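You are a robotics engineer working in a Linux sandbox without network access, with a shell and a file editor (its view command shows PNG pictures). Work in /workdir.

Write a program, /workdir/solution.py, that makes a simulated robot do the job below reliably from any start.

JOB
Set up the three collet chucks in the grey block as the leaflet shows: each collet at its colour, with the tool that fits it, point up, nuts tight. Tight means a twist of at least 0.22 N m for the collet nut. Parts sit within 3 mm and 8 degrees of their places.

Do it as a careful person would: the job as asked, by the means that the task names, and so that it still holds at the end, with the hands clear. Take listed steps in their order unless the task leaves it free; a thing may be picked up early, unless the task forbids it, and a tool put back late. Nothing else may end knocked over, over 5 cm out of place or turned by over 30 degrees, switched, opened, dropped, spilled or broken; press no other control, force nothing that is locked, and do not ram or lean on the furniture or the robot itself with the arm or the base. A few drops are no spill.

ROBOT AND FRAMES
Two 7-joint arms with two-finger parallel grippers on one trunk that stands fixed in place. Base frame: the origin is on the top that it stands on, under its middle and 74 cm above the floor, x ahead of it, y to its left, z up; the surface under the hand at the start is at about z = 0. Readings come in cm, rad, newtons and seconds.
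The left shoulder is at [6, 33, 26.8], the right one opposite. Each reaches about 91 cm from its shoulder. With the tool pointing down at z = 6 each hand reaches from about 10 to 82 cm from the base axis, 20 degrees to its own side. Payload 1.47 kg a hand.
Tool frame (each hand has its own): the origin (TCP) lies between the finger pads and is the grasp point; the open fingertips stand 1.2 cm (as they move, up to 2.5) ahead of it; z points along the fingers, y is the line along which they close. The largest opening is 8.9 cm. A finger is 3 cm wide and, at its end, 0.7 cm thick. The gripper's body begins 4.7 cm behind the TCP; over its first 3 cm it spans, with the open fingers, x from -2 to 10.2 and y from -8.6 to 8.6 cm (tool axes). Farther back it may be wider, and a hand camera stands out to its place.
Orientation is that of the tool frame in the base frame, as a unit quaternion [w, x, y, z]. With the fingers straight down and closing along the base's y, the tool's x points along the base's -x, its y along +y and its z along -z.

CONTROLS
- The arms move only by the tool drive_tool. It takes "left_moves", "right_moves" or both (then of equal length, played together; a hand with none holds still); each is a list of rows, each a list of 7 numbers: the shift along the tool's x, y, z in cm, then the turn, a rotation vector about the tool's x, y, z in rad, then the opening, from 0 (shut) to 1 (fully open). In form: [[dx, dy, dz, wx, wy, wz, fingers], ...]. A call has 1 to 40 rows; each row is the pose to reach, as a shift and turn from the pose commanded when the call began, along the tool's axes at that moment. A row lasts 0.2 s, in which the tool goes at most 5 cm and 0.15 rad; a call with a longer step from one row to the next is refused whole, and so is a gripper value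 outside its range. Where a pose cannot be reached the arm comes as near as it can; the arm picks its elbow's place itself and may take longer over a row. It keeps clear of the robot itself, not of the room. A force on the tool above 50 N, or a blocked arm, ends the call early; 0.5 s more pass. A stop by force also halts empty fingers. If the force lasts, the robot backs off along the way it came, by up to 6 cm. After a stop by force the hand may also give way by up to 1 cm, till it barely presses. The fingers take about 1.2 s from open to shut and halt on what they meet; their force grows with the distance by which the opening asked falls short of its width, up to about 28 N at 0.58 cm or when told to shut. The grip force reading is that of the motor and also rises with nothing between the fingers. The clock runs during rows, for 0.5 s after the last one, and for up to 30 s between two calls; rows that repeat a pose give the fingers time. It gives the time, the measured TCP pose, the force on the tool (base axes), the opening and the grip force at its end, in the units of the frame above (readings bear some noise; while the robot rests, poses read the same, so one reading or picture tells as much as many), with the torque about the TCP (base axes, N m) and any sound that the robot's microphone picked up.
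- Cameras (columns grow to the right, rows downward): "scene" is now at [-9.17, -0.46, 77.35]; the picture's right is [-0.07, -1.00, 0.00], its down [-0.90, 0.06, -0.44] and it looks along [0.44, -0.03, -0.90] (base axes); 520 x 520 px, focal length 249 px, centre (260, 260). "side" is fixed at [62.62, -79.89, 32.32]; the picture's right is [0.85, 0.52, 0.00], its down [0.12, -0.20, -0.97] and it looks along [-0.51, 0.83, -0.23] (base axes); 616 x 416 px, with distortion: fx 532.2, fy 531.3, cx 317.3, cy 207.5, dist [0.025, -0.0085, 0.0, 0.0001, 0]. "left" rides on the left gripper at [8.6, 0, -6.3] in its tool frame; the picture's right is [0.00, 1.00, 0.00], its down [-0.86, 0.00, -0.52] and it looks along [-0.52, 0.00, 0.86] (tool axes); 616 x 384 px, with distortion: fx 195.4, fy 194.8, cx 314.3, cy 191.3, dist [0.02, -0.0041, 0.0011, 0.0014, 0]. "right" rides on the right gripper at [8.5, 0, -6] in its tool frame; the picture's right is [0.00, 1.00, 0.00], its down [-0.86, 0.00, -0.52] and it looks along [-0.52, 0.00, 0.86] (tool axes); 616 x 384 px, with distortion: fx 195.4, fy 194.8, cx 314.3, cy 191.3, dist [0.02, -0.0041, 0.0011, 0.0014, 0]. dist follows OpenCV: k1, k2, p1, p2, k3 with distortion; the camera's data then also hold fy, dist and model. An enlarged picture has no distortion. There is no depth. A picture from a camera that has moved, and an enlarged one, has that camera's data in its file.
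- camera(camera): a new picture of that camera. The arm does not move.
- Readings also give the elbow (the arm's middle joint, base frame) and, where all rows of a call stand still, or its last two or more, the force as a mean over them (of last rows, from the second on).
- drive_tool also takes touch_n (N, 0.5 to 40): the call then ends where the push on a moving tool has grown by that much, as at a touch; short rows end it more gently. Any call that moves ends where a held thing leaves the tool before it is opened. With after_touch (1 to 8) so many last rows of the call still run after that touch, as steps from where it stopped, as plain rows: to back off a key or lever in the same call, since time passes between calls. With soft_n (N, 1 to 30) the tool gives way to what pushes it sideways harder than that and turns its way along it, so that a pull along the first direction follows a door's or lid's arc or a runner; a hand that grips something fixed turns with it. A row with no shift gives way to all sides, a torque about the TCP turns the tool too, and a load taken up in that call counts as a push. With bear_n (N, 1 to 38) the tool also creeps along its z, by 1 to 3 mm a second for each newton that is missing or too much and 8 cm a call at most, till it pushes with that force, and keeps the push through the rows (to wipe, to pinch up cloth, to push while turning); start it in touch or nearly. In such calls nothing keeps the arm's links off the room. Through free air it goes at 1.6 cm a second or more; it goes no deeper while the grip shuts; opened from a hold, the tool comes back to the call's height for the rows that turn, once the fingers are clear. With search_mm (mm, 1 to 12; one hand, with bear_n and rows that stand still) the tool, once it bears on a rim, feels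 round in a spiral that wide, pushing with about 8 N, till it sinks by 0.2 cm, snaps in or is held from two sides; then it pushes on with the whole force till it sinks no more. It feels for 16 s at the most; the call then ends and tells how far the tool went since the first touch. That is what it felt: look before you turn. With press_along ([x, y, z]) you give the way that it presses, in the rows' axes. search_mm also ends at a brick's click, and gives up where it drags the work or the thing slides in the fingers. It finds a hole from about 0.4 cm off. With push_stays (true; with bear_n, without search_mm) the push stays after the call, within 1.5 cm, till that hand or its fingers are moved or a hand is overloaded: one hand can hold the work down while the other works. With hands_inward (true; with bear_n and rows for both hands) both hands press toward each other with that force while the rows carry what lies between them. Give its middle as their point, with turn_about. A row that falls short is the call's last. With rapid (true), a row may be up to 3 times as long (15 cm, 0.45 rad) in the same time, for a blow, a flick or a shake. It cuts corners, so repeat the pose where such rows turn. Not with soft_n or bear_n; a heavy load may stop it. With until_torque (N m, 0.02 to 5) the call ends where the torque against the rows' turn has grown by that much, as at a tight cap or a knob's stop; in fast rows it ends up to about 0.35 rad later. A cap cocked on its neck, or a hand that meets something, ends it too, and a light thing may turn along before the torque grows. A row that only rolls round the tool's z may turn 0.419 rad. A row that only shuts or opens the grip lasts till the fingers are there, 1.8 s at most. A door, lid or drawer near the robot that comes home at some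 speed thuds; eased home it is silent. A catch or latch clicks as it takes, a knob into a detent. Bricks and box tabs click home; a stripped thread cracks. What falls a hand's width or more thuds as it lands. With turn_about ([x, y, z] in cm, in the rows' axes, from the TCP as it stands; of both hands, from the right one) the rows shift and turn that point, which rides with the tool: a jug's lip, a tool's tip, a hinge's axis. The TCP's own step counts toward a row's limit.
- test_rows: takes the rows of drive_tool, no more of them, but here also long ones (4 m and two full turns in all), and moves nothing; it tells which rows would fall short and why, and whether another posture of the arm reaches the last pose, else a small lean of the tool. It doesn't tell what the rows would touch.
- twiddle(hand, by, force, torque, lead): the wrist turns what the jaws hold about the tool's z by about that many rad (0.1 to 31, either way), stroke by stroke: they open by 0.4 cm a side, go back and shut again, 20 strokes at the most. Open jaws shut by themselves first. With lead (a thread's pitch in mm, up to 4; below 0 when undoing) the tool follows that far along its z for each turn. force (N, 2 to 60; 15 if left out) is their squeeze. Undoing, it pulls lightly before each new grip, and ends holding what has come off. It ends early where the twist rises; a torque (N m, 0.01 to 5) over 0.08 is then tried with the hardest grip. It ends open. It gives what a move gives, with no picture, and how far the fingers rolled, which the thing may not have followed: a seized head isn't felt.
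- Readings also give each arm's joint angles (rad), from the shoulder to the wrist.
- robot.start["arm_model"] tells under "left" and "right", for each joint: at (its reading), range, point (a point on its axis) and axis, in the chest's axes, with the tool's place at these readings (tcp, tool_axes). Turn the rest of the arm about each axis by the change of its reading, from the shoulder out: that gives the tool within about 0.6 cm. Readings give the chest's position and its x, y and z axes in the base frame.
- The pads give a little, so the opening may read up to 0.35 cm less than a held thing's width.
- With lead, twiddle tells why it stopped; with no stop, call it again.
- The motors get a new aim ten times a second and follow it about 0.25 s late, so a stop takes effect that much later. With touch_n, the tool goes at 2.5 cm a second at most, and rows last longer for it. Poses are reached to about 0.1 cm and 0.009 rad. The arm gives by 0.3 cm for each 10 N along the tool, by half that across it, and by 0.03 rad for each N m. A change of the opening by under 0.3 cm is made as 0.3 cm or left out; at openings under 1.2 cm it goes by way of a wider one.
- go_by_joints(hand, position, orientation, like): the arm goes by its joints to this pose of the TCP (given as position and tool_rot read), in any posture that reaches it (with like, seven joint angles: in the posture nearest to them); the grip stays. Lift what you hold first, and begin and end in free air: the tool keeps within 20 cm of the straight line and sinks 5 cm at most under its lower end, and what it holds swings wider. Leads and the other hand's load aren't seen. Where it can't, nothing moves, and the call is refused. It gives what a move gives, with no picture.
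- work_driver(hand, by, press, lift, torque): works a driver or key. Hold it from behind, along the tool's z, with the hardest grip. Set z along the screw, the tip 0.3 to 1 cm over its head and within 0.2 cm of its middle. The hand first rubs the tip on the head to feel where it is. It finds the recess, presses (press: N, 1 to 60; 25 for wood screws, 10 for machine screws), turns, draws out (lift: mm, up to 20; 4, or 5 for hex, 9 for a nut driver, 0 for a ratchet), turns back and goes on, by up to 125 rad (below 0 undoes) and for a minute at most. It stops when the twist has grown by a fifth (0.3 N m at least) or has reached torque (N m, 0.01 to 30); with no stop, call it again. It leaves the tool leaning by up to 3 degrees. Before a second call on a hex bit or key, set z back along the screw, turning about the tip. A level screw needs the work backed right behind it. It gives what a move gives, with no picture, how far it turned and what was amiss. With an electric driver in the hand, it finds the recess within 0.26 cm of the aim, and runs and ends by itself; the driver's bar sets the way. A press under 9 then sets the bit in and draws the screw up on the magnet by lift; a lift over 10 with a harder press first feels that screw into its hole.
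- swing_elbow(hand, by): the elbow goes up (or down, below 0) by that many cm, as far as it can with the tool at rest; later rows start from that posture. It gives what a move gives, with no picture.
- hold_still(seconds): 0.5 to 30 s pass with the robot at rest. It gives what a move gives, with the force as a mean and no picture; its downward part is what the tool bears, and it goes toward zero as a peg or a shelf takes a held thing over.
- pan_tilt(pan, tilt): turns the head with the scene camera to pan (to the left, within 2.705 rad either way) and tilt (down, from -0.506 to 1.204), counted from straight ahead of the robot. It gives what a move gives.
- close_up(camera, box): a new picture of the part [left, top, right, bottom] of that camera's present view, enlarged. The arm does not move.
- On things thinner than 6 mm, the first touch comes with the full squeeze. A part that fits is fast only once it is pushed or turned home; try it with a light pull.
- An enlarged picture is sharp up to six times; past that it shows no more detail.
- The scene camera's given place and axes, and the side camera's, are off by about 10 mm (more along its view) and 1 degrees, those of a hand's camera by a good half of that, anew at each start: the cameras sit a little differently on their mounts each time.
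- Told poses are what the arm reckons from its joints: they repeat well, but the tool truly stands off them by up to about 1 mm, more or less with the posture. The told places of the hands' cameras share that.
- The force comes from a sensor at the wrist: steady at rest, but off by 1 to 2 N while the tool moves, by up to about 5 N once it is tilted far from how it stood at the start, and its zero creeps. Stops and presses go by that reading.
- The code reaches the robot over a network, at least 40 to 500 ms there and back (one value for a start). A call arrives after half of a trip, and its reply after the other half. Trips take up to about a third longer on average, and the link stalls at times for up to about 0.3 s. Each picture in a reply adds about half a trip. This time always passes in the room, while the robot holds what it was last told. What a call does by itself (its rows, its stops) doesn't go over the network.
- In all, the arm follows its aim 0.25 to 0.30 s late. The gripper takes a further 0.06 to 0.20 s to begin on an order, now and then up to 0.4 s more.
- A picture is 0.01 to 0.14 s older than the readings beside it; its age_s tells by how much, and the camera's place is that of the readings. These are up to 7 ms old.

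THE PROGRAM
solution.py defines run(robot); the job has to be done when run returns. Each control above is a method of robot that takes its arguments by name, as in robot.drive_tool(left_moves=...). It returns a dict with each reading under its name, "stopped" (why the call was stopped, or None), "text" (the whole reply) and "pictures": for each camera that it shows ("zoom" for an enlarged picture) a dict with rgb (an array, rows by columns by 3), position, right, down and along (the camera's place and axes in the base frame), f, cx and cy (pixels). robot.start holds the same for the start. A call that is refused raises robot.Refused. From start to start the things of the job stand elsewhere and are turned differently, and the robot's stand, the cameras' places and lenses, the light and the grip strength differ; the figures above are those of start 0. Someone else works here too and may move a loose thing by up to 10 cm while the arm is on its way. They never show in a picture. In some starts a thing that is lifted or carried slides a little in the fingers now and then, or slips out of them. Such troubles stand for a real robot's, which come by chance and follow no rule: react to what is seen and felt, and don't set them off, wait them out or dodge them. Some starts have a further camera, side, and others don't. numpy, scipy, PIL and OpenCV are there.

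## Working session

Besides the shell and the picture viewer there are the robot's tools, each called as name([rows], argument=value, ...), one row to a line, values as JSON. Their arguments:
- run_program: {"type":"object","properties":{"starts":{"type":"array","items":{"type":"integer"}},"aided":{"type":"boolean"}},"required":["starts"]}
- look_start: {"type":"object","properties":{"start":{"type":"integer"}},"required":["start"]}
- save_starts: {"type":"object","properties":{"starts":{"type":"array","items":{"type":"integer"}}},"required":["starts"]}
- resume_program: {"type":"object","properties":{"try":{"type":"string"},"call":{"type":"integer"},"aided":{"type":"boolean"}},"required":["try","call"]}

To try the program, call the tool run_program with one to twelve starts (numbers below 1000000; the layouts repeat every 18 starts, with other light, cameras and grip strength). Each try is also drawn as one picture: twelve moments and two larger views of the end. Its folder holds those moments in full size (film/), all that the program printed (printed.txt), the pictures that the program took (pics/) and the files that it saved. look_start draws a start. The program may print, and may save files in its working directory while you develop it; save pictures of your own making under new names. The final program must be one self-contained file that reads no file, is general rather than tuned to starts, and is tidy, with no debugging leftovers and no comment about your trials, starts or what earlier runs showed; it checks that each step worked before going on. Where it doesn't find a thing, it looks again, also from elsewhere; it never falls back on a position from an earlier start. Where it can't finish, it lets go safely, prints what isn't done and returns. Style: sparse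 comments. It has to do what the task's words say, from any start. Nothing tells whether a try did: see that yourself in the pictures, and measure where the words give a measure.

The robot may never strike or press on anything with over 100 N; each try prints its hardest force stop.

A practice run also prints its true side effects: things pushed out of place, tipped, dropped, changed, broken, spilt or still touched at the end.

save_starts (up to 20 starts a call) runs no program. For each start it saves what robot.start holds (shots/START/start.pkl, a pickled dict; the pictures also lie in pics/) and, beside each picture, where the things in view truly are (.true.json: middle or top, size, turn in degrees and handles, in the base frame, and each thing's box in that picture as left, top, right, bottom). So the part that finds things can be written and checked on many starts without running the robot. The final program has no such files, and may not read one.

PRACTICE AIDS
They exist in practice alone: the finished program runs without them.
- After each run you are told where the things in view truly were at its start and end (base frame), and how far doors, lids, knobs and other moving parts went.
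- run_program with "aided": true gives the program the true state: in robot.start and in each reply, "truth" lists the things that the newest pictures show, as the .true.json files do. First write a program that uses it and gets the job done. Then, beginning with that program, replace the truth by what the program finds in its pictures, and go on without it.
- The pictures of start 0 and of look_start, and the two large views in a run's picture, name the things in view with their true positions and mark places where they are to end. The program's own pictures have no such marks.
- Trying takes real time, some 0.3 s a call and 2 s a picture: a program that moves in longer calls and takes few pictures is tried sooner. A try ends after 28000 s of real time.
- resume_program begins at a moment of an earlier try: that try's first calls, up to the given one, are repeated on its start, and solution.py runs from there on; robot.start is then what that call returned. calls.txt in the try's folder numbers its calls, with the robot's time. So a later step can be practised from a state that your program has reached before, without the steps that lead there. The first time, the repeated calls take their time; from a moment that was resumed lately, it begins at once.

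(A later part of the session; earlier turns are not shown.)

```bash
cd /workdir && cat src/h_job.py
```

```text
# ---------------------------------------------------------------- planning looks and grips

AIRSPACE = 10.0  # hands travel above this, since loose things may have been moved
PLAY = 1.6  # how much wider than a part the fingers open
GRID = np.stack(np.meshgrid(np.arange(0, 65, 4), np.arange(-68, 69, 4), [0], indexing="ij"), -1)[:, :, 0].astype(float)
NUT_TIGHT = 9.57

# seat and entry: heights of the part's foot when it is home and when it begins to go in; drop: how far it may fall home
Part = namedtuple("Part", "shape seat entry drop")
# the fingers end at low along the part, which is that wide between the levels in span
Hold = namedtuple("Hold", "cost low span width pitches")


class Socket:
    """One place in the grey block, with the parts that go there in their order."""

    def __init__(self, k):
        self.name, self.y = ("red", "blue", "yellow")[k], SOCKETS[k]
        self.parts = [Part(CHUCK, 0.62, BLOCK_TOP, 1.5), Part(COLLETS[k], 7.85, 10.22, 1.2),
                      Part(TOOLS[k], 6.6, 11.25, 3.0), Part(NUT, 10.06, 15.4, 1.0)]
        self.filled, self.tight, self.stack = 0, False, None

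    part = property(lambda self: self.parts[self.filled])

    def shape(self):
        """What shows of the parts that are in."""
        chuck, collet, tool, nut = self.parts
        shown = [(part.shape, part.seat, part.entry) for part in self.parts[:self.filled]]
        if self.filled == 4:
            foot = NUT_TIGHT if self.tight else nut.seat
            shown = [shown[0], (NUT, foot, 0), (tool.shape, tool.seat, foot + NUT.length)]
        return Shape("stack", DARK, [(material, corners + foot * Z, normal) for shape, foot, level in shown
                                     for material, corners, normal in shape.above(level - foot)])


def look_routes(hand, point, distance, radius, solids, slant):
    """Poses from which the hand's camera sees the point, best at that slant (degrees) from the vertical."""
    routes = []
    angles = (15, 15), (30, 30), (0, 12), (0, 30), (30, 12), (45, 25), (45, 10), (-15, 30), (-30, 25)
    for yaw, (pitch, off), stretch in itertools.product(range(0, 360, 30), angles, (1, 1.25, 1.6)):
        R = facing(rad(yaw), rad(pitch))
        eye = point - stretch * distance * R @ (-np.sin(rad(off)), 0, np.cos(rad(off)))
        cost = abs(abs(off - pitch) - slant) / 15 + abs(pitch) / 90 + 3 * (stretch - 1)
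        routes.append(Route(cost, [pose(eye - R @ hand.camera.mount[:3, 3], R)], tag=eye))
    spots = point + 0.6 * radius * np.array([0 * X, 0 * X, X, Y, -X, -Y]) + Z
    sights = np.array([np.linspace(route.tag, spots, 14, axis=1)[:, :-2] for route in routes])
    hidden = clearance(sights, 0.8, solids + hand.arm(1) + hand.other.body() + POLE) < 0
    return [route.dearer(4 * share) for route, share in zip(routes, hidden.mean(1))]


def lean(T):
    """The angle between the fingers and straight down."""
    return angle_between(T[:3, 2], -Z)


def pitch_of(axis):
    """The pitch of a hand that holds a part upright whose axis, in the tool frame, is this."""
    return np.arctan2(axis[0], -axis[2])


def descent(cost, G, width, load=EMPTY, rise=0.0, tag=None):
    """The route that comes straight down from the airspace to G."""
    rise = max(rise, AIRSPACE + 1.4 - lowest_point(G, width, load))
    return Route(cost, [shifted(G, Z * rise), G], width + PLAY, tag)


def holds(shape, lying):
    usual, square = (0, 15, 30, 40, 50, 60), (75, 90)
    if shape is CHUCK and lying:
        return [Hold(0, 4.6, (4.8, 6.7), 4.5, (30, 40, 50, 60, 80)), Hold(1, 1.6, (3.6, 4.8), 3.1, (70, 80, 90))]
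    if shape is CHUCK:
        return [Hold(0, 6.9, (6.7, 9.4), 3.05, usual)]
    if shape is NUT:
        return [Hold(0, 0.2 if lying else 0.5, (0, 1.8), 3.7, usual + square * lying)]
    if shape in TOOLS:
        return [Hold(0, 3.8 if lying else 5.5, (0, 8.4), 2 * shape.radius, square if lying else usual)]
    return [Hold(0, 1.4 if lying else 2.2, (0.7, 3.4), 1.95, usual + square * lying),
            Hold(2, None, (0.7, 3.4), 1.95, () if lying else (30, 40, 50, 60))]


def grip_pose(R, foot, axis, hold):
    """The tool pose, turned as R, that holds a part so. With no low, the pads' upper corners pinch its top."""
    pitch = pitch_of(R.T @ axis)
    side, sin, cos = 1 if pitch >= 0 else -1, abs(np.sin(pitch)), np.cos(pitch)
    low, inset = hold.low, np.interp(np.degrees(abs(pitch)), (0, 15, 55, 90), (1.5, 1.05, 0, -1))
    if low is None:
        low, inset = hold.span[1] - 0.6 - 3 * sin, 3 * cos - 0.45
    tip = tip_reach(hold.width)
    G = pose(foot + axis * low - R @ (side * (inset * cos - 1.5), 0, tip + inset * sin), R)
    corners = [(x, y, tip) for x in (-1.5, 1.5) for y in (-hold.width / 2 - PLAY, hold.width / 2 + PLAY)]
    return shifted(G, Z * max(0, 0.15 - apply(G, corners)[:, 2].min()))


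def grip_routes(thing):
    """Routes down to the grips on a thing; their tags are the holds."""
    shape, foot, axis = thing.shape, thing.T[:3, 3], thing.axis
    lying, inverted = bool(abs(axis[2]) < 0.7), axis[2] < -0.7
    if inverted:
        foot, axis = foot + axis * shape.length, -axis
    frame = rot(Z * bearing(axis)) @ rot(Y * angle_between(Z, axis)) if lying else np.eye(3)
    yaws = [half + roll for half in (0, 180) for roll in (0, 12, -12, 24, -24)[:5 if shape is CHUCK else 1]] if lying else range(0, 360, 15)
    routes = []
    for hold in holds(shape, lying):
        levels = np.linspace(*hold.span, 40)
        for yaw, pitch in itertools.product(yaws, {*hold.pitches, *-np.array(hold.pitches)}):
            G = grip_pose(frame @ facing(rad(yaw), rad(pitch)), foot, axis, hold)
            x, _, z = apply(inverse(G), foot + levels[:, None] * axis).T - np.array([[0], [0], [tip_reach(hold.width)]])
            contact = np.ptp(hold.span) * ((np.abs(x) < 1.5) & (z < 0) & (z > -3.5)).mean()
            if lean(G) < rad(62) and contact > 0.5 and not (inverted and abs(pitch) < 30):
                leans = np.abs([np.degrees(lean(G)), 90 - abs(pitch) if inverted else pitch])
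                cost = hold.cost + leans.sum() / 90 + (leans ** 2).sum() / 5000 + 2 * max(0, 1.2 - contact) + 3 * abs(G[2, 1])
                routes.append(descent(cost, G, hold.width, shape.balls(inverse(G) @ thing.T), tag=hold))
    return routes


def likeliest_grip(believed, seen, length, eye, pivot):
    """Weighs a part's pose as seen from the eye against no slip, a slide, a tilt about the pivot, or both."""
    ends, across, centre = np.outer((0, length), Z), pivot[:3, 1], pivot[:3, 3]
    axis = believed[:3, 2]
    aside = np.cross(across, axis)
    model, observed = [], []
    for before, after in zip(apply(believed, ends), apply(seen, ends)):
        ray = unit(before - eye)
        for sense in (np.cross(across, ray) / 0.08, ray / 0.35):
            model.append(np.array([aside, axis, np.cross(across, before - centre)]) @ sense)
            observed.append((after - before) @ sense)
    model, options = np.array(model), []
    for odds, spread in ((0.8, (0.06, 0.08, 0.006)), (0.08, (0.06, 0.6, 0.006)), (0.08, (0.06, 0.08, 0.15)), (0.04, (0.4, 0.6, 0.25))):
        prior = np.diag(spread) ** 2
        scatter = model @ prior @ model.T + np.eye(4)
        weighted = np.linalg.solve(scatter, observed)
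        options.append((np.log(odds) - (weighted @ observed + np.linalg.slogdet(scatter)[1]) / 2, prior @ model.T @ weighted))
    p = max(options, key=lambda option: option[0])[1]
    spin = rotvec(seen[:3, :3] @ believed[:3, :3].T) @ axis
    T = turned(turned(believed, 0.5 * spin * axis, believed[:3, 3]), across * p[2], centre)
    return shifted(T, p[0] * aside + p[1] * axis)


# ---------------------------------------------------------------- the job

class Job:
    def __init__(self, robot):
        readings = dict(robot.start)
        left, right = self.hands = [Hand(robot, name, readings) for name in ("left", "right")]
        left.other, right.other = right, left
        self.world, self.sockets = World(), [Socket(k) for k in range(3)]
        self.hand, self.parked = right, []
        self.eyes, self.last_seen, self.taken_from = [], {}, None
        self.bare = np.zeros(GRID.shape[:2], np.float32)

    def do(self):
        self.search(lambda: not any(self.world.missing(shape) for shape in self.world.due), np.array([30, -8, 0]), 27, 9)
        if not self.world.every(BLOCK):
            raise Trouble("the grey block was not found")
        for stage, socket in itertools.product(range(4), self.sockets):
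            if socket.filled == stage:
                self.fill(socket)
            if stage == 3 and not socket.tight:
                self.tighten(socket)

    def undone(self):
        return ([f"{part.shape.name} at {socket.name}" for socket in self.sockets for part in socket.parts[socket.filled:]]
                + [f"tightening at {socket.name}" for socket in self.sockets if not socket.tight])

    # -- getting about

    def obstacles(self, *left_out):
        unseen = [Solid(pose((68, 0, 13)), (22, 90, 14))] if self.world.missing(LEAFLET) else []
        return self.world.solids(self.hand.held, *left_out) + unseen

    def airspace(self, *left_out):
        return self.obstacles(*left_out) + [Solid(pose((35, 0, 0)), (45, 90, AIRSPACE))]

    def hands_for(self, *points):
        """The hands that reach the first point, the best for all the points first."""
        def radii(hand):
            return norm((np.array(points) - hand.chain.base)[:, :2], axis=1)

        def cost(hand):
            return (np.maximum(0, 20 - radii(hand)) + np.maximum(0, radii(hand) - 52)).sum() + 4 * (hand is not self.hand)

        return sorted([hand for hand in self.hands if radii(hand)[0] < 76], key=cost)

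    def park(self, hand):
        side = np.sign(hand.chain.base[1])
        routes = [Route(0.05 * (x - 8), [pose((x, side * 68, 32), facing(rad(yaw)))]) for x in (8, 20) for yaw in (0, 180, 90, -90)]
        if hand not in self.parked and hand.go(routes, self.airspace()):
            self.parked.append(hand)

    def use(self, hand):
        self.park(hand.other)
        self.hand, self.parked = hand, [h for h in self.parked if h is not hand]

    def rise(self, by=0.0):
        """Takes the hand straight up into the airspace."""
        hand = self.hand
        by = max(by, AIRSPACE + 1.4 - lowest_point(hand.aim, hand.width, hand.load))
        if by > 0.2:
            hand.drive(paced(hand.aim, [shifted(hand.aim, Z * by)], step=1.4))

    # -- looking

    def look(self, point, distance, radius, slant=0, hands=None):
        for hand in hands or self.hands_for(point):
            self.use(hand)
            routes = [route.dearer(1.5 * sum(norm(route.tag - eye) < 0.3 * distance for eye in self.eyes))
                      for route in look_routes(hand, point, distance, radius, self.world.solids(), slant)]
            if hand.go(routes, self.airspace()):
                if not hand.camera.calibrated:
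                    hand.camera.calibrate(point)
                if hand.opening < 1:
                    hand.set_gap(OPENING)
                view = hand.camera.take(around(point, radius))
                self.eyes.append(view.T[:3, 3])
                return view
        return None

    def employ(self, hand, point):
        """Takes up work near that point with a hand whose camera has been calibrated."""
        self.use(hand)
        for _ in range(3):
            if not hand.camera.calibrated:
                self.look(point * (1, 1, 0), 38, 17, hands=[hand])

    def search(self, done, near, spread, looks):
        """Looks over the table, most closely round near, until done() holds."""
        self.eyes = []
        unseen = np.exp(-0.5 * (norm((GRID - near)[..., :2], axis=-1) / spread) ** 2) + 0.01
        for k in range(looks):
            if done():
                break
            heaps = cv2.GaussianBlur(unseen, (0, 0), 3, borderType=cv2.BORDER_CONSTANT)
            point = GRID[np.unravel_index(heaps.argmax(), heaps.shape)]
            view = self.look(point, 42 if spread > 20 else 36, 22 if spread > 20 else 17, 20 * (k % 3 == 2 and k > 2))
            unseen *= np.where(norm(GRID - point, axis=-1) < 14, 0.6, 1)
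            if view:
                self.world.observe(view)
                backdrop = self.world.backdrop(view)
                clear = np.where(backdrop == TABLE, view.likeness[TABLE], ~view.blocked)
                clear = cv2.blur(clear.astype(np.float32), (25, 25))
                uv = view.project(GRID + 2 * Z)
                aside = norm((GRID - view.T[:3, 3])[..., :2], axis=-1)
                plain = view.inside(uv, 20) & (lookup(clear, uv) > 0.8) & (aside < 36)
                unseen *= np.where(plain, np.where(aside < 6, 0.3, 0.06), 1)
                self.bare[plain] = 1
        return done()

    def forget(self, thing):
        self.world.things.remove(thing)
        self.last_seen[thing.shape] = thing.middle

    def seat_pose(self, socket, z):
        base = socket.stack.T if socket.stack else self.world.every(BLOCK)[0].T @ pose((0, socket.y, 0))
        return shifted(base, Z * z)

    def locate(self, socket, view):
        """Fits what the socket's next part goes into, and trusts the picture across its rays only."""
        target, frame = socket.stack or self.world.every(BLOCK)[0], self.seat_pose(socket, 0)
        masks = self.world.masks(view, target)
        T, support = fit_pose(view, target.shape, [target.T], frame, (0.3, 0.3, 0, 0, 0, 0.02, 0), 0.45, masks)
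        if support > 0.45:
            mouth = frame[:3, 3] + Z * apply(target.T, target.shape.corners)[:, 2].max()
            shift, ray = apply(T @ inverse(target.T), mouth) - mouth, unit(mouth - view.T[:3, 3])
            target.T, target.error = shifted(T, -(ray @ shift) * ray * (1, 1, 0)), 0.1

    # -- taking up and setting down

    def approach(self, socket):
        """Brings a hand over a part that the socket needs next. Gives the part and the route down to it."""
        world, shape, seat = self.world, socket.part.shape, self.seat_pose(socket, 0)[:3, 3]
        if not world.every(shape) and not self.search(lambda: world.every(shape), self.last_seen.get(shape, seat), 14, 12):
            raise Trouble(f"the {shape.name} was not found")
        things = sorted(world.every(shape), key=lambda t: (t.holder is not socket, t.upright, norm(t.middle - seat)))
        for direct, thing in itertools.product((True, False), things):
            near = self.obstacles(thing)
            routes = [route for route in grip_routes(thing) if hand_gap(route.poses[1], near, route.width) > 0]

            def onward(plan):
                grip = inverse(plan.route.poses[1]) @ thing.T
                stance = Stance(plan.route.poses[0], plan.q, plan.route.tag.width, shape.balls(grip))
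                ends = (self.seat_routes(socket, grip, stance.width) if direct else
                        self.rest_routes(socket, thing, grip, stance.width))
                plans = Planner(self.hand, stance, self.airspace(thing), near).plans(ends, batch=6, effort=7)
< truncated lines 286-304 >
...)
            G = self.regripped(G, planned, thing)
        above = Z * max(0, apply(thing.T, shape.corners)[:, 2].max() + 2 - lowest_point(G, route.width))
        if not hand.feel(shifted(G, Z * (hand.aim[2, 3] - G[2, 3])), shifted(G, above)):
            raise Trouble(f"something is in the way to the {shape.name}")
        if thing.holder is not socket:
            planned = thing.T
            if world.refine(thing, [hand.camera.take(around(thing.middle, shape.span + 1))], 0.35) < 0.4:
                self.forget(thing)
                raise Trouble(f"the {shape.name} is not where it was")
            G = self.regripped(G, planned, thing)
        flat = shape in TOOLS and not thing.upright
        hand.feel(shifted(G, above), shifted(G, -0.35 * flat * Z), step=0.35, touch=3)
        if hand.aim[2, 3] > G[2, 3] + 0.3:
            raise Trouble(f"the fingers met something at the {shape.name}")

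        hand.set_gap(0)
        if not -0.45 < hand.width - hold.width < 0.3:
            hand.set_gap(route.width + 1)
            self.forget(thing)
            raise Trouble(f"the fingers did not close on the {shape.name}")
        grip = inverse(hand.T) @ thing.T
        centre = apply(grip, Z * np.mean(hold.span))
        hand.hold(thing, shifted(turned(grip, swing(grip[:3, 2], unit(grip[:3, 2] * (1, 0, 1))), centre), -Y * centre[1]))
        world.in_rack = [tool for tool in world.in_rack if tool is not shape]
        self.taken_from = hand.aim
        self.rise()

    def regripped(self, G, planned, thing):
        """The grip G, planned for the thing at another pose, moved along with it."""
        if thing:
            middle = apply(planned, thing.shape.middle)
            turn = swing(planned[:3, 2], thing.axis)
            G = shifted(turned(G, Z * turn[2], middle), thing.middle - middle)
            if norm(thing.middle - middle) < 1.5 and norm(turn) < 0.25 and hand_gap(G, self.obstacles(thing), self.hand.width) > -0.1:
                return G
        raise Trouble("a part has been moved")

    def measure_grip(self, view):
        """Finds how the held part sits between the fingers."""
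        hand, shape, believed = self.hand, self.hand.held.shape, self.hand.held.T
        near_half = Shape("fingers", DARK, [(m, np.maximum(c, (0, -99, -99)), n) for m, c, n in fingers_shape(hand.width).pieces], [None])
        hidden = cv2.dilate(near_half.paint(view.linkage().astype(np.uint8), view, hand.T, 1), np.ones((7, 7))) > 0
        masks = self.world.backdrop(view, hand.held), hidden
        ends = apply(inverse(hand.T) @ believed, np.linspace(0, shape.length, 30)[:, None] * Z)
        pivot = hand.T @ pose(ends[norm(ends - Z * (tip_reach(hand.width) - 1.2), axis=1).argmin()])
        starts = [turned(shifted(believed, -Z * slide), pivot[:3, 1] * tilt, pivot[:3, 3])
                  for tilt in (0, 0.15, -0.15, 0.35, -0.35, 0.55, -0.55, 0.75, -0.75) for slide in (0, 0.5, 1, -0.5)]
        spread = 0.3, 0.05, 0.3, 0.01, 0.05, 0.01, 0.05 * (shape is CHUCK)
        T, support = fit_pose(view, shape, starts, pivot, spread, 0.3, masks, enough=0.68)
        if support > 0.55:
            if angle_between(T[:3, 2], believed[:3, 2]) < 0.15:
                T = likeliest_grip(believed, T, shape.length, view.T[:3, 3], pivot)
            hand.hold(hand.held, inverse(hand.T) @ T)

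    def let_go(self):
        thing = self.hand.disown()
        self.hand.set_gap(self.hand.width + PLAY)
        return thing

    def rest_routes(self, socket, thing, grip, width):
        """Routes that stand or lay a held thing on a free spot from which it can be taken to the socket."""
        shape, spots, seat = thing.shape, GRID.reshape(-1, 3), self.seat_pose(socket, 0)[:3, 3]
        solids = self.obstacles(thing) + POLE + [solid for hand in self.hands for solid in hand.chain.column]
        radii = np.array([norm(spots - hand.chain.base, axis=1) for hand in (self.hand, self.hands_for(seat)[0])])
        cost = (np.maximum(0, 7 + shape.span - clearance(spots[:, None] + Z, 0, solids, 13)) / 2 + norm(spots - seat, axis=1) / 30
                + (np.maximum(0, 28 - radii) / 5 + np.maximum(0, radii - 50) / 8).sum(0) + 9 * (1 - cv2.blur(self.bare, (3, 3)).ravel()))
        stances = ([(0, 80), (0, -80), (0, 0)] if shape is CHUCK else [(0, 90), (0, -90), (3, 60), (3, -60)] if shape in TOOLS
                   else [(0, 0), (3, 90), (3, -90)])
        routes = []
        for k, (extra, tilt), yaw in itertools.product(np.argsort(cost)[:5], stances, range(0, 360, 45)):
            T = shape.settled(pose(turn=facing(rad(yaw), pitch_of(grip[:3, 2]) + rad(tilt))) @ grip)
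            T = shifted(T, spots[k] - apply(T, shape.middle) * (1, 1, 0))
            G = T @ inverse(grip)
            if lean(G) < rad(63):
                wrists = spots[k] + np.outer((8, 16), unit(T[:3, 2] + Z)) + 3 * Z
                extra += max(0, 5 - clearance(wrists, 5, solids))
                G = shifted(G, Z * max(0, 0.3 - lowest_point(G, width)))
                routes.append(descent(cost[k] - cost.min() + extra + lean(G), G, width, shape.balls(grip)))
        return routes

    def free_hand(self, socket):
        """Gets the hand empty and into the airspace. What it holds is set down, or else put back."""
        hand = self.hand
        self.rise()
        if hand.held:
            self.measure_grip(hand.camera.take(apply(hand.held.T, hand.held.shape.corners)))
            routes = self.rest_routes(socket, hand.held, hand.grip, hand.width)
            route = hand.go(routes + [descent(9, self.taken_from, hand.width, hand.load)], self.airspace(), self.obstacles())
            hand.feel(shifted(route.poses[1], -Z) if route else shifted(hand.aim, -Z * hand.aim[2, 3]), step=0.35, touch=3)
            thing = self.let_go()
            thing.T, thing.error = thing.shape.settled(thing.T, self.world.berth(thing.shape, thing.T)[0]), 0.7
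            self.rise()

    # -- putting in

    def seat_routes(self, socket, grip, width):
        """Routes that bring a part with that grip to its seat; their tags are its spins. A chuck's slots should meet the keys."""
        shape, seat, entry, drop = socket.part
        return [descent(2.5 * (shape is CHUCK and spin % 180 > 0), self.seat_pose(socket, seat + drop) @ pose(turn=turn) @ inverse(grip),
                        width, shape.balls(grip), entry + 3.5 - seat - drop, turn)
                for spin in range(0, 360, 15) for turn in [rot(Z * rad(spin))]]

    def insert(self, socket):
        """Lowers the held part into its place and lets go of it."""
        hand, part = self.hand, socket.part
        for _ in range(4):
            route = hand.go(self.seat_routes(socket, hand.grip, hand.width), self.airspace(), self.obstacles())
            if not route:
                raise Trouble(f"the {part.shape.name} has to be taken anew for the {socket.name} place")
            mouth = self.seat_pose(socket, part.entry)[:3, 3]
            view = hand.camera.take(np.vstack([apply(hand.held.T, part.shape.corners), around(mouth, 1.5),
                                               around(mouth * (1, 1, 0) + 7 * Z, 3.5)]))
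            self.measure_grip(view)
            self.locate(socket, view)
            G = self.seat_pose(socket, part.seat) @ pose(turn=route.tag) @ inverse(hand.grip)
            off = inverse(route.poses[1]) @ shifted(G, Z * part.drop)
            if norm(off[:3, 3]) < 1.2 and norm(rotvec(off[:3, :3])) < 0.1:
                if self.lower(socket, G, keyed=part.shape is CHUCK and abs(route.tag[0, 1]) < 0.1 and hand.width < 4):
                    self.let_go().holder = socket
                    return self.rise(min(8, part.shape.length + 1.5) if part.shape is not NUT else 8)
                self.rise(part.entry + 3 - hand.held.T[2, 3])
        raise Trouble(f"the {part.shape.name} does not go in at {socket.name}")

    def lower(self, socket, G, keyed):
        """Feels the held part down to its seat at G. Tells whether it is far enough in to be let go."""
        hand, part = self.hand, socket.part

        def short():
            return hand.held.T[2, 3] - part.seat

        def over(T, rise=0.0):
            return shifted(T, Z * (hand.aim[2, 3] - T[2, 3] + rise))

        hand.feel(over(G), shifted(G, -Z * 0.6), step=0.3)
        if short() > part.drop + 0.3 and short() < part.entry - part.seat + 0.6:
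            hand.drive([hand.aim] * 3, bear_n=6, search_mm=4, press_along=(-hand.aim[2, :3]).tolist())
        for angle in (3, -3, 6, -6) if keyed else ():
            if 0.68 < short() < 1.1:
                again = turned(G, Z * rad(angle), self.seat_pose(socket, 0)[:3, 3])
                hand.drive(paced(hand.aim, [over(hand.aim, 0.8), over(again, 0.8)], 0.6, 0.05))
                hand.feel(shifted(again, -Z * 0.6), step=0.25)
        return short() < part.drop + 0.3

    def sight(self, socket, part, view):
        """Where a picture shows the part standing in the socket, and how well it bears that out."""
        shape, seat = part.shape, self.seat_pose(socket, part.seat)
        top = shape.cut({CHUCK: 4.8, NUT: 0}.get(shape, shape.length - 1.2))
        starts = [shifted(seat, Z * z) for z in ((0, 0.83) if shape is CHUCK else np.arange(0, part.entry - part.seat, 0.5))]
        if shape is CHUCK:
            starts += [starts[1] @ pose(turn=rot(Z * rad(spin))) for spin in range(15, 180, 15)]
        masks = self.world.masks(view, next((t for t in self.world.every(shape) if t.holder is socket), None) or Thing(shape, seat))
        return fit_pose(view, top, starts, seat, (0.04, 0.04, 0.3, 0, 0, 0, 0.1 * (shape is CHUCK)), 0.25, masks, enough=0.8)

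    def examine(self, socket, part):
        """Looks at a part in the socket, from elsewhere too unless it is plainly home. Gives its pose, or None."""
        top = self.seat_pose(socket, part.seat + part.shape.length)[:3, 3]
        best, self.eyes = (None, 0.5), []
        for k in range(3):
            view = self.look(top - Z, 21, 6, 50) if k else self.hand.camera.take(np.vstack([around(top - z * Z, 3.2) for z in (0, 3)]))
            if view:
                T, support = self.sight(socket, part, view)
                if support > 0.6 and T[2, 3] < part.seat + 0.25:
                    return T
                best = max(best, (T, support), key=lambda seen: seen[1])
                if k and support > 0.7:
                    break
        return best[0]

    def confirm(self, socket):
        """Checks that the socket's next part is home, and counts it as done."""
        part, world = socket.part, self.world
        T = self.examine(socket, part)
        world.things = [t for t in world.things if not (t.shape is part.shape and t.holder is socket)]
        if T is None:
            self.last_seen[part.shape] = self.seat_pose(socket, 0)[:3, 3]
            raise Trouble(f"the {part.shape.name} is not in its place")
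        if T[2, 3] > part.seat + 0.25:
            world.things.append(Thing(part.shape, T, holder=socket))
            raise Trouble(f"the {part.shape.name} stands too high")
        world.due[part.shape] -= 1
        socket.filled += 1
        if socket.stack:
            socket.stack.shape = socket.shape()
        else:
            socket.stack = Thing(socket.shape(), self.seat_pose(socket, 0), holder=socket)
            world.things.append(socket.stack)

    def fill(self, socket):
        """Gets the socket's next part seated."""
        fell_there = False
        for _ in range(12):
            try:
                self.free_hand(socket)
                if not fell_there:
                    self.pick(socket)
                    self.insert(socket)
                fell_there = False
                return self.confirm(socket)
            except Trouble as trouble:
                print(f"{socket.name}: {trouble}")
                if isinstance(trouble, Lost):
                    self.forget(trouble.thing)
                    fell_there = norm((trouble.thing.middle - self.seat_pose(socket, 0)[:3, 3])[:2]) < 3
                    self.hand.set_gap(OPENING / 2)
                    self.hand.rest(2)
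        raise Trouble(f"the {socket.part.shape.name} could not be set in at {socket.name}")

    def twist(self, socket, by):
        """Grips the socket's nut and turns it on or, below 0, back. Tells whether it has come tight."""
        nut, hold = socket.parts[3], holds(NUT, False)[0]
        seat = self.seat_pose(socket, nut.seat)[:3, 3]
        routes = [descent(0, grip_pose(facing(rad(yaw)), seat, Z, hold), hold.width, rise=7.5) for yaw in range(0, 360, 15)]
        for hand in self.hands_for(seat):
            self.employ(hand, seat)
            route = hand.go(routes, self.airspace(), self.obstacles(socket.stack))
            if route:
                break
        else:
            raise Trouble(f"the nut at {socket.name} is out of reach")
        hand.set_gap(route.width)
        self.locate(socket, hand.camera.take(np.vstack([around(seat + z * Z, 3) for z in (-3.5, 3)])))
        off, why = self.seat_pose(socket, nut.seat)[:3, 3] - seat, None
        if hand.feel(*[shifted(T, off) for T in route.poses]):
            for _ in range(3 if by > 0 else 1):
                why = why or hand.call("twiddle", hand=hand.name, by=by, force=25, torque=0.35, lead=1.5 * np.sign(by))["stopped"]
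                hand.aim = hand.T
            hand.set_gap(route.width)
        self.rise(7.5)
        return "torque asked for" in (why or "")

    def tighten(self, socket):
        """Runs the nut down and twists it tight. One that binds too high is backed off first."""
        for _ in range(4):
            try:
                self.rise()
                if self.twist(socket, 25):
                    T = self.examine(socket, socket.parts[3]._replace(seat=NUT_TIGHT))
                    socket.tight = T is not None and T[2, 3] < NUT_TIGHT + 0.3
                    if socket.tight:
                        socket.stack.shape = socket.shape()
                        return
                    self.twist(socket, -10)
            except Trouble as trouble:
                print(f"{socket.name}: {trouble}")
        raise Trouble(f"the nut at {socket.name} could not be tightened")

    def withdraw(self):
        """Sets down what is still held, and takes both hands clear."""
        socket = next((socket for socket in self.sockets if not socket.tight), self.sockets[0])
        for step, argument in [(self.free_hand, socket)] * 2 + [(self.park, self.hand), (self.park, self.hand.other)]:
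            try:
                step(argument)
            except (Trouble, self.hand.robot.Refused) as trouble:
                print(f"While withdrawing: {trouble}.")


def run(robot):
    job = Job(robot)
    try:
        job.do()
    except (Trouble, robot.Refused) as trouble:
        print(f"Stopped: {trouble}.")
    job.withdraw()
    print("Not done: " + ", ".join(job.undone()) + "." if job.undone() else "All three chucks are set up.")
```

```bash
cd /workdir && sed -n 280,310p src/h_job.py; cat src/g_world.py
```

```text
            def onward(plan):
                grip = inverse(plan.route.poses[1]) @ thing.T
                stance = Stance(plan.route.poses[0], plan.q, plan.route.tag.width, shape.balls(grip))
                ends = (self.seat_routes(socket, grip, stance.width) if direct else
                        self.rest_routes(socket, thing, grip, stance.width))
                plans = Planner(self.hand, stance, self.airspace(thing), near).plans(ends, batch=6, effort=7)
                return next((plan.cost for plan in plans), np.inf)

            for hand in self.hands_for(thing.middle, seat) if routes else []:
                self.employ(hand, thing.middle)
                route = hand.go(routes, self.airspace(), near, onward)
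                if route:
                    hand.set_gap(route.width)
                    return thing, route
        raise Trouble(f"the {shape.name} is out of reach")

    def pick(self, socket):
        """Takes up the socket's next part."""
        thing, route = self.approach(socket)
        hand, world, shape, hold = self.hand, self.world, thing.shape, route.tag
        G, planned = route.poses[1], thing.T
        self.last_seen[shape] = thing.middle
        if thing.holder is not socket:
            world.observe(hand.camera.take(around(thing.middle, 10)))
            thing = world.nearest(shape, thing.middle)
            G = self.regripped(G, planned, thing)
        above = Z * max(0, apply(thing.T, shape.corners)[:, 2].max() + 2 - lowest_point(G, route.width))
        if not hand.feel(shifted(G, Z * (hand.aim[2, 3] - G[2, 3])), shifted(G, above)):
            raise Trouble(f"something is in the way to the {shape.name}")
        if thing.holder is not socket:
            planned = thing.T


# ---------------------------------------------------------------- keeping track of the things

class Thing:
    """A shape at pose T, known to about error cm. It rests on the table unless it has a holder."""

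    def __init__(self, shape, T, error=0.1, holder=None):
        self.shape, self.T, self.error, self.holder = shape, T, error, holder

    middle = property(lambda self: apply(self.T, self.shape.middle))
    axis = property(lambda self: self.T[:3, 2])
    upright = property(lambda self: self.T[2, 2] > 0.9)

    def solids(self, doubt=1.0):
        return [Solid(self.T @ T, half, min(self.error, doubt)) for T, half in self.shape.bulk]


def stances(shape, view, spot):
    """Groups of poses in which a shape can rest on the table with its key material at that pixel, and their odds."""
    def placed(turn):
        T = shape.settled(pose(turn=turn)) if shape.round else pose(turn=turn)
        anchor = apply(T, shape.anchor)
        return shifted(T, view.at_height(spot, anchor[2]) - anchor)

    if not shape.round:
        yaws = range(0, 180, 6) if shape.key == WOOD else range(-40, 41, 5)
        return [(1, [placed(rot(Z * rad(yaw))) for yaw in yaws])]
    lean = rot(Y * rad(80 if shape is CHUCK else 90))
    groups = [(0.95 if shape is CHUCK else 0.8, [placed(rot(Z * rad(yaw)) @ lean) for yaw in range(0, 360, 15)])]
    if shape not in TOOLS:
        groups.append((1, [placed(rot(Z * rad(yaw))) for yaw in range(0, 180, 15 if shape is CHUCK else 180)]))
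    return groups + ([(0.8, [placed(rot(X * np.pi))])] if shape is NUT or shape in COLLETS else [])


class World:
    def __init__(self):
        self.things, self.confirmed, self.in_rack = [], [], list(TOOLS)
        self.due = {shape: shape.count for shape in [BLOCK, LEAFLET, CARRIER, RACK, CHUCK, NUT] + COLLETS + TOOLS}

    def every(self, shape):
        return [thing for thing in self.things if thing.shape is shape]

    def missing(self, shape):
        return len(self.every(shape)) < self.due[shape]

    def nearest(self, shape, point):
        return min(self.every(shape), key=lambda thing: norm(thing.middle - point), default=None)

    def solids(self, *left_out):
        return [solid for thing in self.things if thing not in left_out for solid in thing.solids()]

    def backdrop(self, view, *left_out):
        """The material that each pixel should show without those things."""
        image = np.where(view.on_table, TABLE, UNKNOWN).astype(np.uint8)
        things = [thing for thing in self.things if thing not in left_out]
        for thing in sorted(things, key=lambda t: (t.shape.round, -norm(t.middle - view.T[:3, 3]))):
            if thing.shape in (BLOCK, LEAFLET):
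                rim = thing.shape.paint(np.zeros_like(image), view, thing.T, 1)
                image[cv2.dilate(rim, np.ones((7, 7))) > 0] = UNKNOWN if thing.shape is LEAFLET else SLATE
            if thing.shape is not LEAFLET:
                thing.shape.paint(image, view, thing.T)
        image[view.blocked] = UNKNOWN
        return image

    def masks(self, view, thing):
        """What lies behind the thing in this picture, and what hides it."""
        hidden = view.blocked.astype(np.uint8)
        eye = view.T[:3, 3]
        for other in self.things:
            if other is not thing and other.shape.round and norm(other.middle - eye) < norm(thing.middle - eye):
                other.shape.paint(hidden, view, other.T, 1)
        return self.backdrop(view, thing), cv2.dilate(hidden, np.ones((5, 5))) > 0

    def berth(self, shape, T):
        """The height that a thing there rests on, and how much of its length is sunk in a hole."""
        for carrier in self.every(CARRIER) if shape is CHUCK and T[2, 2] > 0.9 else []:
            if (np.abs(apply(inverse(carrier.T), T[:3, 3])[:2]) < (2.5, 9.5)).all():
                return 0.6, 4.8
        return (0.5, 2.5) if shape in TOOLS and T[2, 2] > 0.9 else (0.0, 0.0)

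    def refine(self, thing, views, reach):
        """Fits a resting thing's pose to the pictures' edges. Gives the share of its outline that they bear out."""
        shape, start, middle = thing.shape, thing.T, thing.middle
        lying = abs(start[2, 2]) < 0.9
        floor, sunk = self.berth(shape, start)
        across = unit(np.cross(Z, thing.axis))

        def moved(p):
            T = shifted(turned(turned(start, thing.axis * p[4], middle), Z * p[2] + across * p[3], middle), (p[0], p[1], 0))
            return shape.settled(T, floor) if shape.round else T

        masks = {view: self.masks(view, thing) for view in views}
        spread = (1, 1, 0.2 * (lying or shape is CHUCK or not shape.round), *[0.15 * (lying and shape is CHUCK)] * 2)
        p, edges = fit(views, shape.cut(sunk), lambda p, view: inverse(view.T) @ moved(p), spread, reach, masks.get)
        thing.T = moved(p)
        return np.mean([e.support(inverse(e.view.T) @ thing.T) for e in edges])

    def register(self, view):
        """Makes a picture and the grey block agree; the less certain one gives way more."""
        for block in self.every(BLOCK):
            known, error = block.T, view.error_at(block.middle)
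            if view.inside(view.project(block.middle)) and self.refine(block, [view], 0.3 + error + block.error) > 0.5:
                weight = block.error ** 2 / (block.error ** 2 + error ** 2)
                known = turned(shifted(known, weight * (block.T - known)[:3, 3]), weight * swing(known[:3, 0], block.T[:3, 0]), block.middle)
                block.error = min(block.error, max(0.8 * error, np.sqrt(weight) * error))
                view.T = shifted(view.T, (known - block.T)[:3, 3])
            block.T = known

    def observe(self, view):
        """Brings what is known up to date with a picture. Things seen better than before are found afresh."""
        self.register(view)
        self.confirmed, earlier = [], []
        for thing in [t for t in self.things if not t.holder and t.shape is not BLOCK]:
            if not view.inside(view.project(thing.middle), -view.scale(thing.middle) * thing.shape.span / 2):
                continue
            error = view.error_at(thing.middle)
            match = Evidence(view, self.backdrop(view, thing)).match(thing.shape, [thing.T], 0.3 + error + thing.error)
            if match.seen > (0.45 if thing.shape is LEAFLET else 0.85):
                if match.share < 0.15 and match.bare > 0.5:
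                    self.things.remove(thing)
                elif match.share < 0.3 or error < 0.8 * thing.error or norm(match.T - thing.T) > 0.5 + error + thing.error:
                    self.things.remove(thing)
                    earlier.append(thing)
                else:
                    self.confirmed.append(thing)
        for shapes in ([BLOCK], [LEAFLET], [CARRIER, RACK], [NUT, CHUCK, TOOLS[2]], *([s] for s in COLLETS + TOOLS[:2])):
            self.discover(view, shapes)
            for thing in [t for t in earlier if t.shape in shapes]:
                if self.missing(thing.shape) and all(norm(t.middle - thing.middle) > thing.shape.radius
                                                     for t in self.things if t.shape in shapes):
                    self.things.append(thing)
            if RACK in shapes:
                self.stock_rack(view)

    def stock_rack(self, view):
        """Puts the tools that have not been taken yet in the drill block's holes."""
        rack = next((thing for thing in self.confirmed if thing.shape is RACK), None)
        if not rack or not self.in_rack:
            return
        holes = [rack.T @ pose((0, k * RACK_PITCH, 0.5)) for k in (-1, 0, 1)]
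        earlier = [thing for thing in self.things if thing.shape in self.in_rack]
        self.things = [thing for thing in self.things if thing not in earlier]
        evidence = Evidence(view, self.backdrop(view))
        gains = [[evidence.match(shape, [T], 0.2).gain + 0.3 * any(t.shape is shape and norm(t.T[:3, 3] - T[:3, 3]) < 2 for t in earlier)
                  for T in holes] for shape in self.in_rack]
        order = max(itertools.permutations(range(3), len(gains)), key=lambda o: sum(g[k] for g, k in zip(gains, o)))
        self.things += [Thing(shape, holes[k], rack.error, rack) for shape, k in zip(self.in_rack, order)]

    def discover(self, view, shapes):
        """Adds the things of these shapes (with one key material) that the picture shows and that were not expected."""
        missing = [s for s in shapes if self.missing(s) and s not in self.in_rack]
        shapes = [s for s in shapes if s in missing or self.due[s] and s not in TOOLS + [BLOCK, LEAFLET]]
        if not shapes:
            return
        evidence = Evidence(view, self.backdrop(view))
        for spot in evidence.spots(shapes[0], 4 + 3 * len(shapes), 0.07 if missing else 0.3):
            thing = self.explain(view, evidence, shapes, spot)
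            if thing:
                if not self.missing(thing.shape):
                    stale = [t for t in self.every(thing.shape) if t not in self.confirmed and not t.holder]
                    if not stale or thing.support < 0.7:
                        continue
                    self.things.remove(min(stale, key=lambda t: norm(t.middle - thing.middle)))
                self.things.append(thing)
                self.confirmed.append(thing)
                evidence = Evidence(view, self.backdrop(view))

    def explain(self, view, evidence, shapes, spot):
        """The thing that best accounts for what the picture shows at that spot, if any does."""
        matches = []
        for shape in shapes:
            for odds, poses in stances(shape, view, spot):
                match = evidence.match(shape, poses, 0.3 * shape.span + 0.4 * np.ptp(shape.keyed, axis=0).max())
                if match.share > 0.1:
                    T = shape.settled(match.T, self.berth(shape, match.T)[0]) if shape.round else match.T
                    match = evidence.match(shape, [T], 0.15 * shape.span)
                    if match.share > 0.25 and match.seen > (0.25 if shape is LEAFLET else 0.75):
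                        matches.append((odds, match))
        best, top = None, max([odds * match.gain for odds, match in matches], default=0)
        for odds, match in matches:
            if odds * match.gain < 0.65 * top:
                continue
            shape = match.shape
            thing = Thing(shape, match.T, view.error_at(apply(match.T, shape.middle)) + 0.5 * (1 - match.seen))
            thing.support = self.refine(thing, [view], 0.12 * shape.span)
            thing.merit = odds * match.gain * thing.support
            inside = apply(thing.T, shape.middle + np.outer((-0.3, 0, 0.3), Z * shape.length))
            others = [t for t in self.things if (t in self.confirmed or t.holder or t.shape in (BLOCK, LEAFLET))
                      and not (t.shape is CARRIER and shape is CHUCK and thing.upright)]
            if (thing.support > (0.45 if shape.round else 0.35 if shape is LEAFLET else 0.57) and thing.support + min(match.share, 0.8) - match.clutter > 0.8
                    and clearance(inside, 0, [s for t in others for s in t.solids(0)]) > 0
                    and (best is None or thing.merit > best.merit)):
                best = thing
        return best
```

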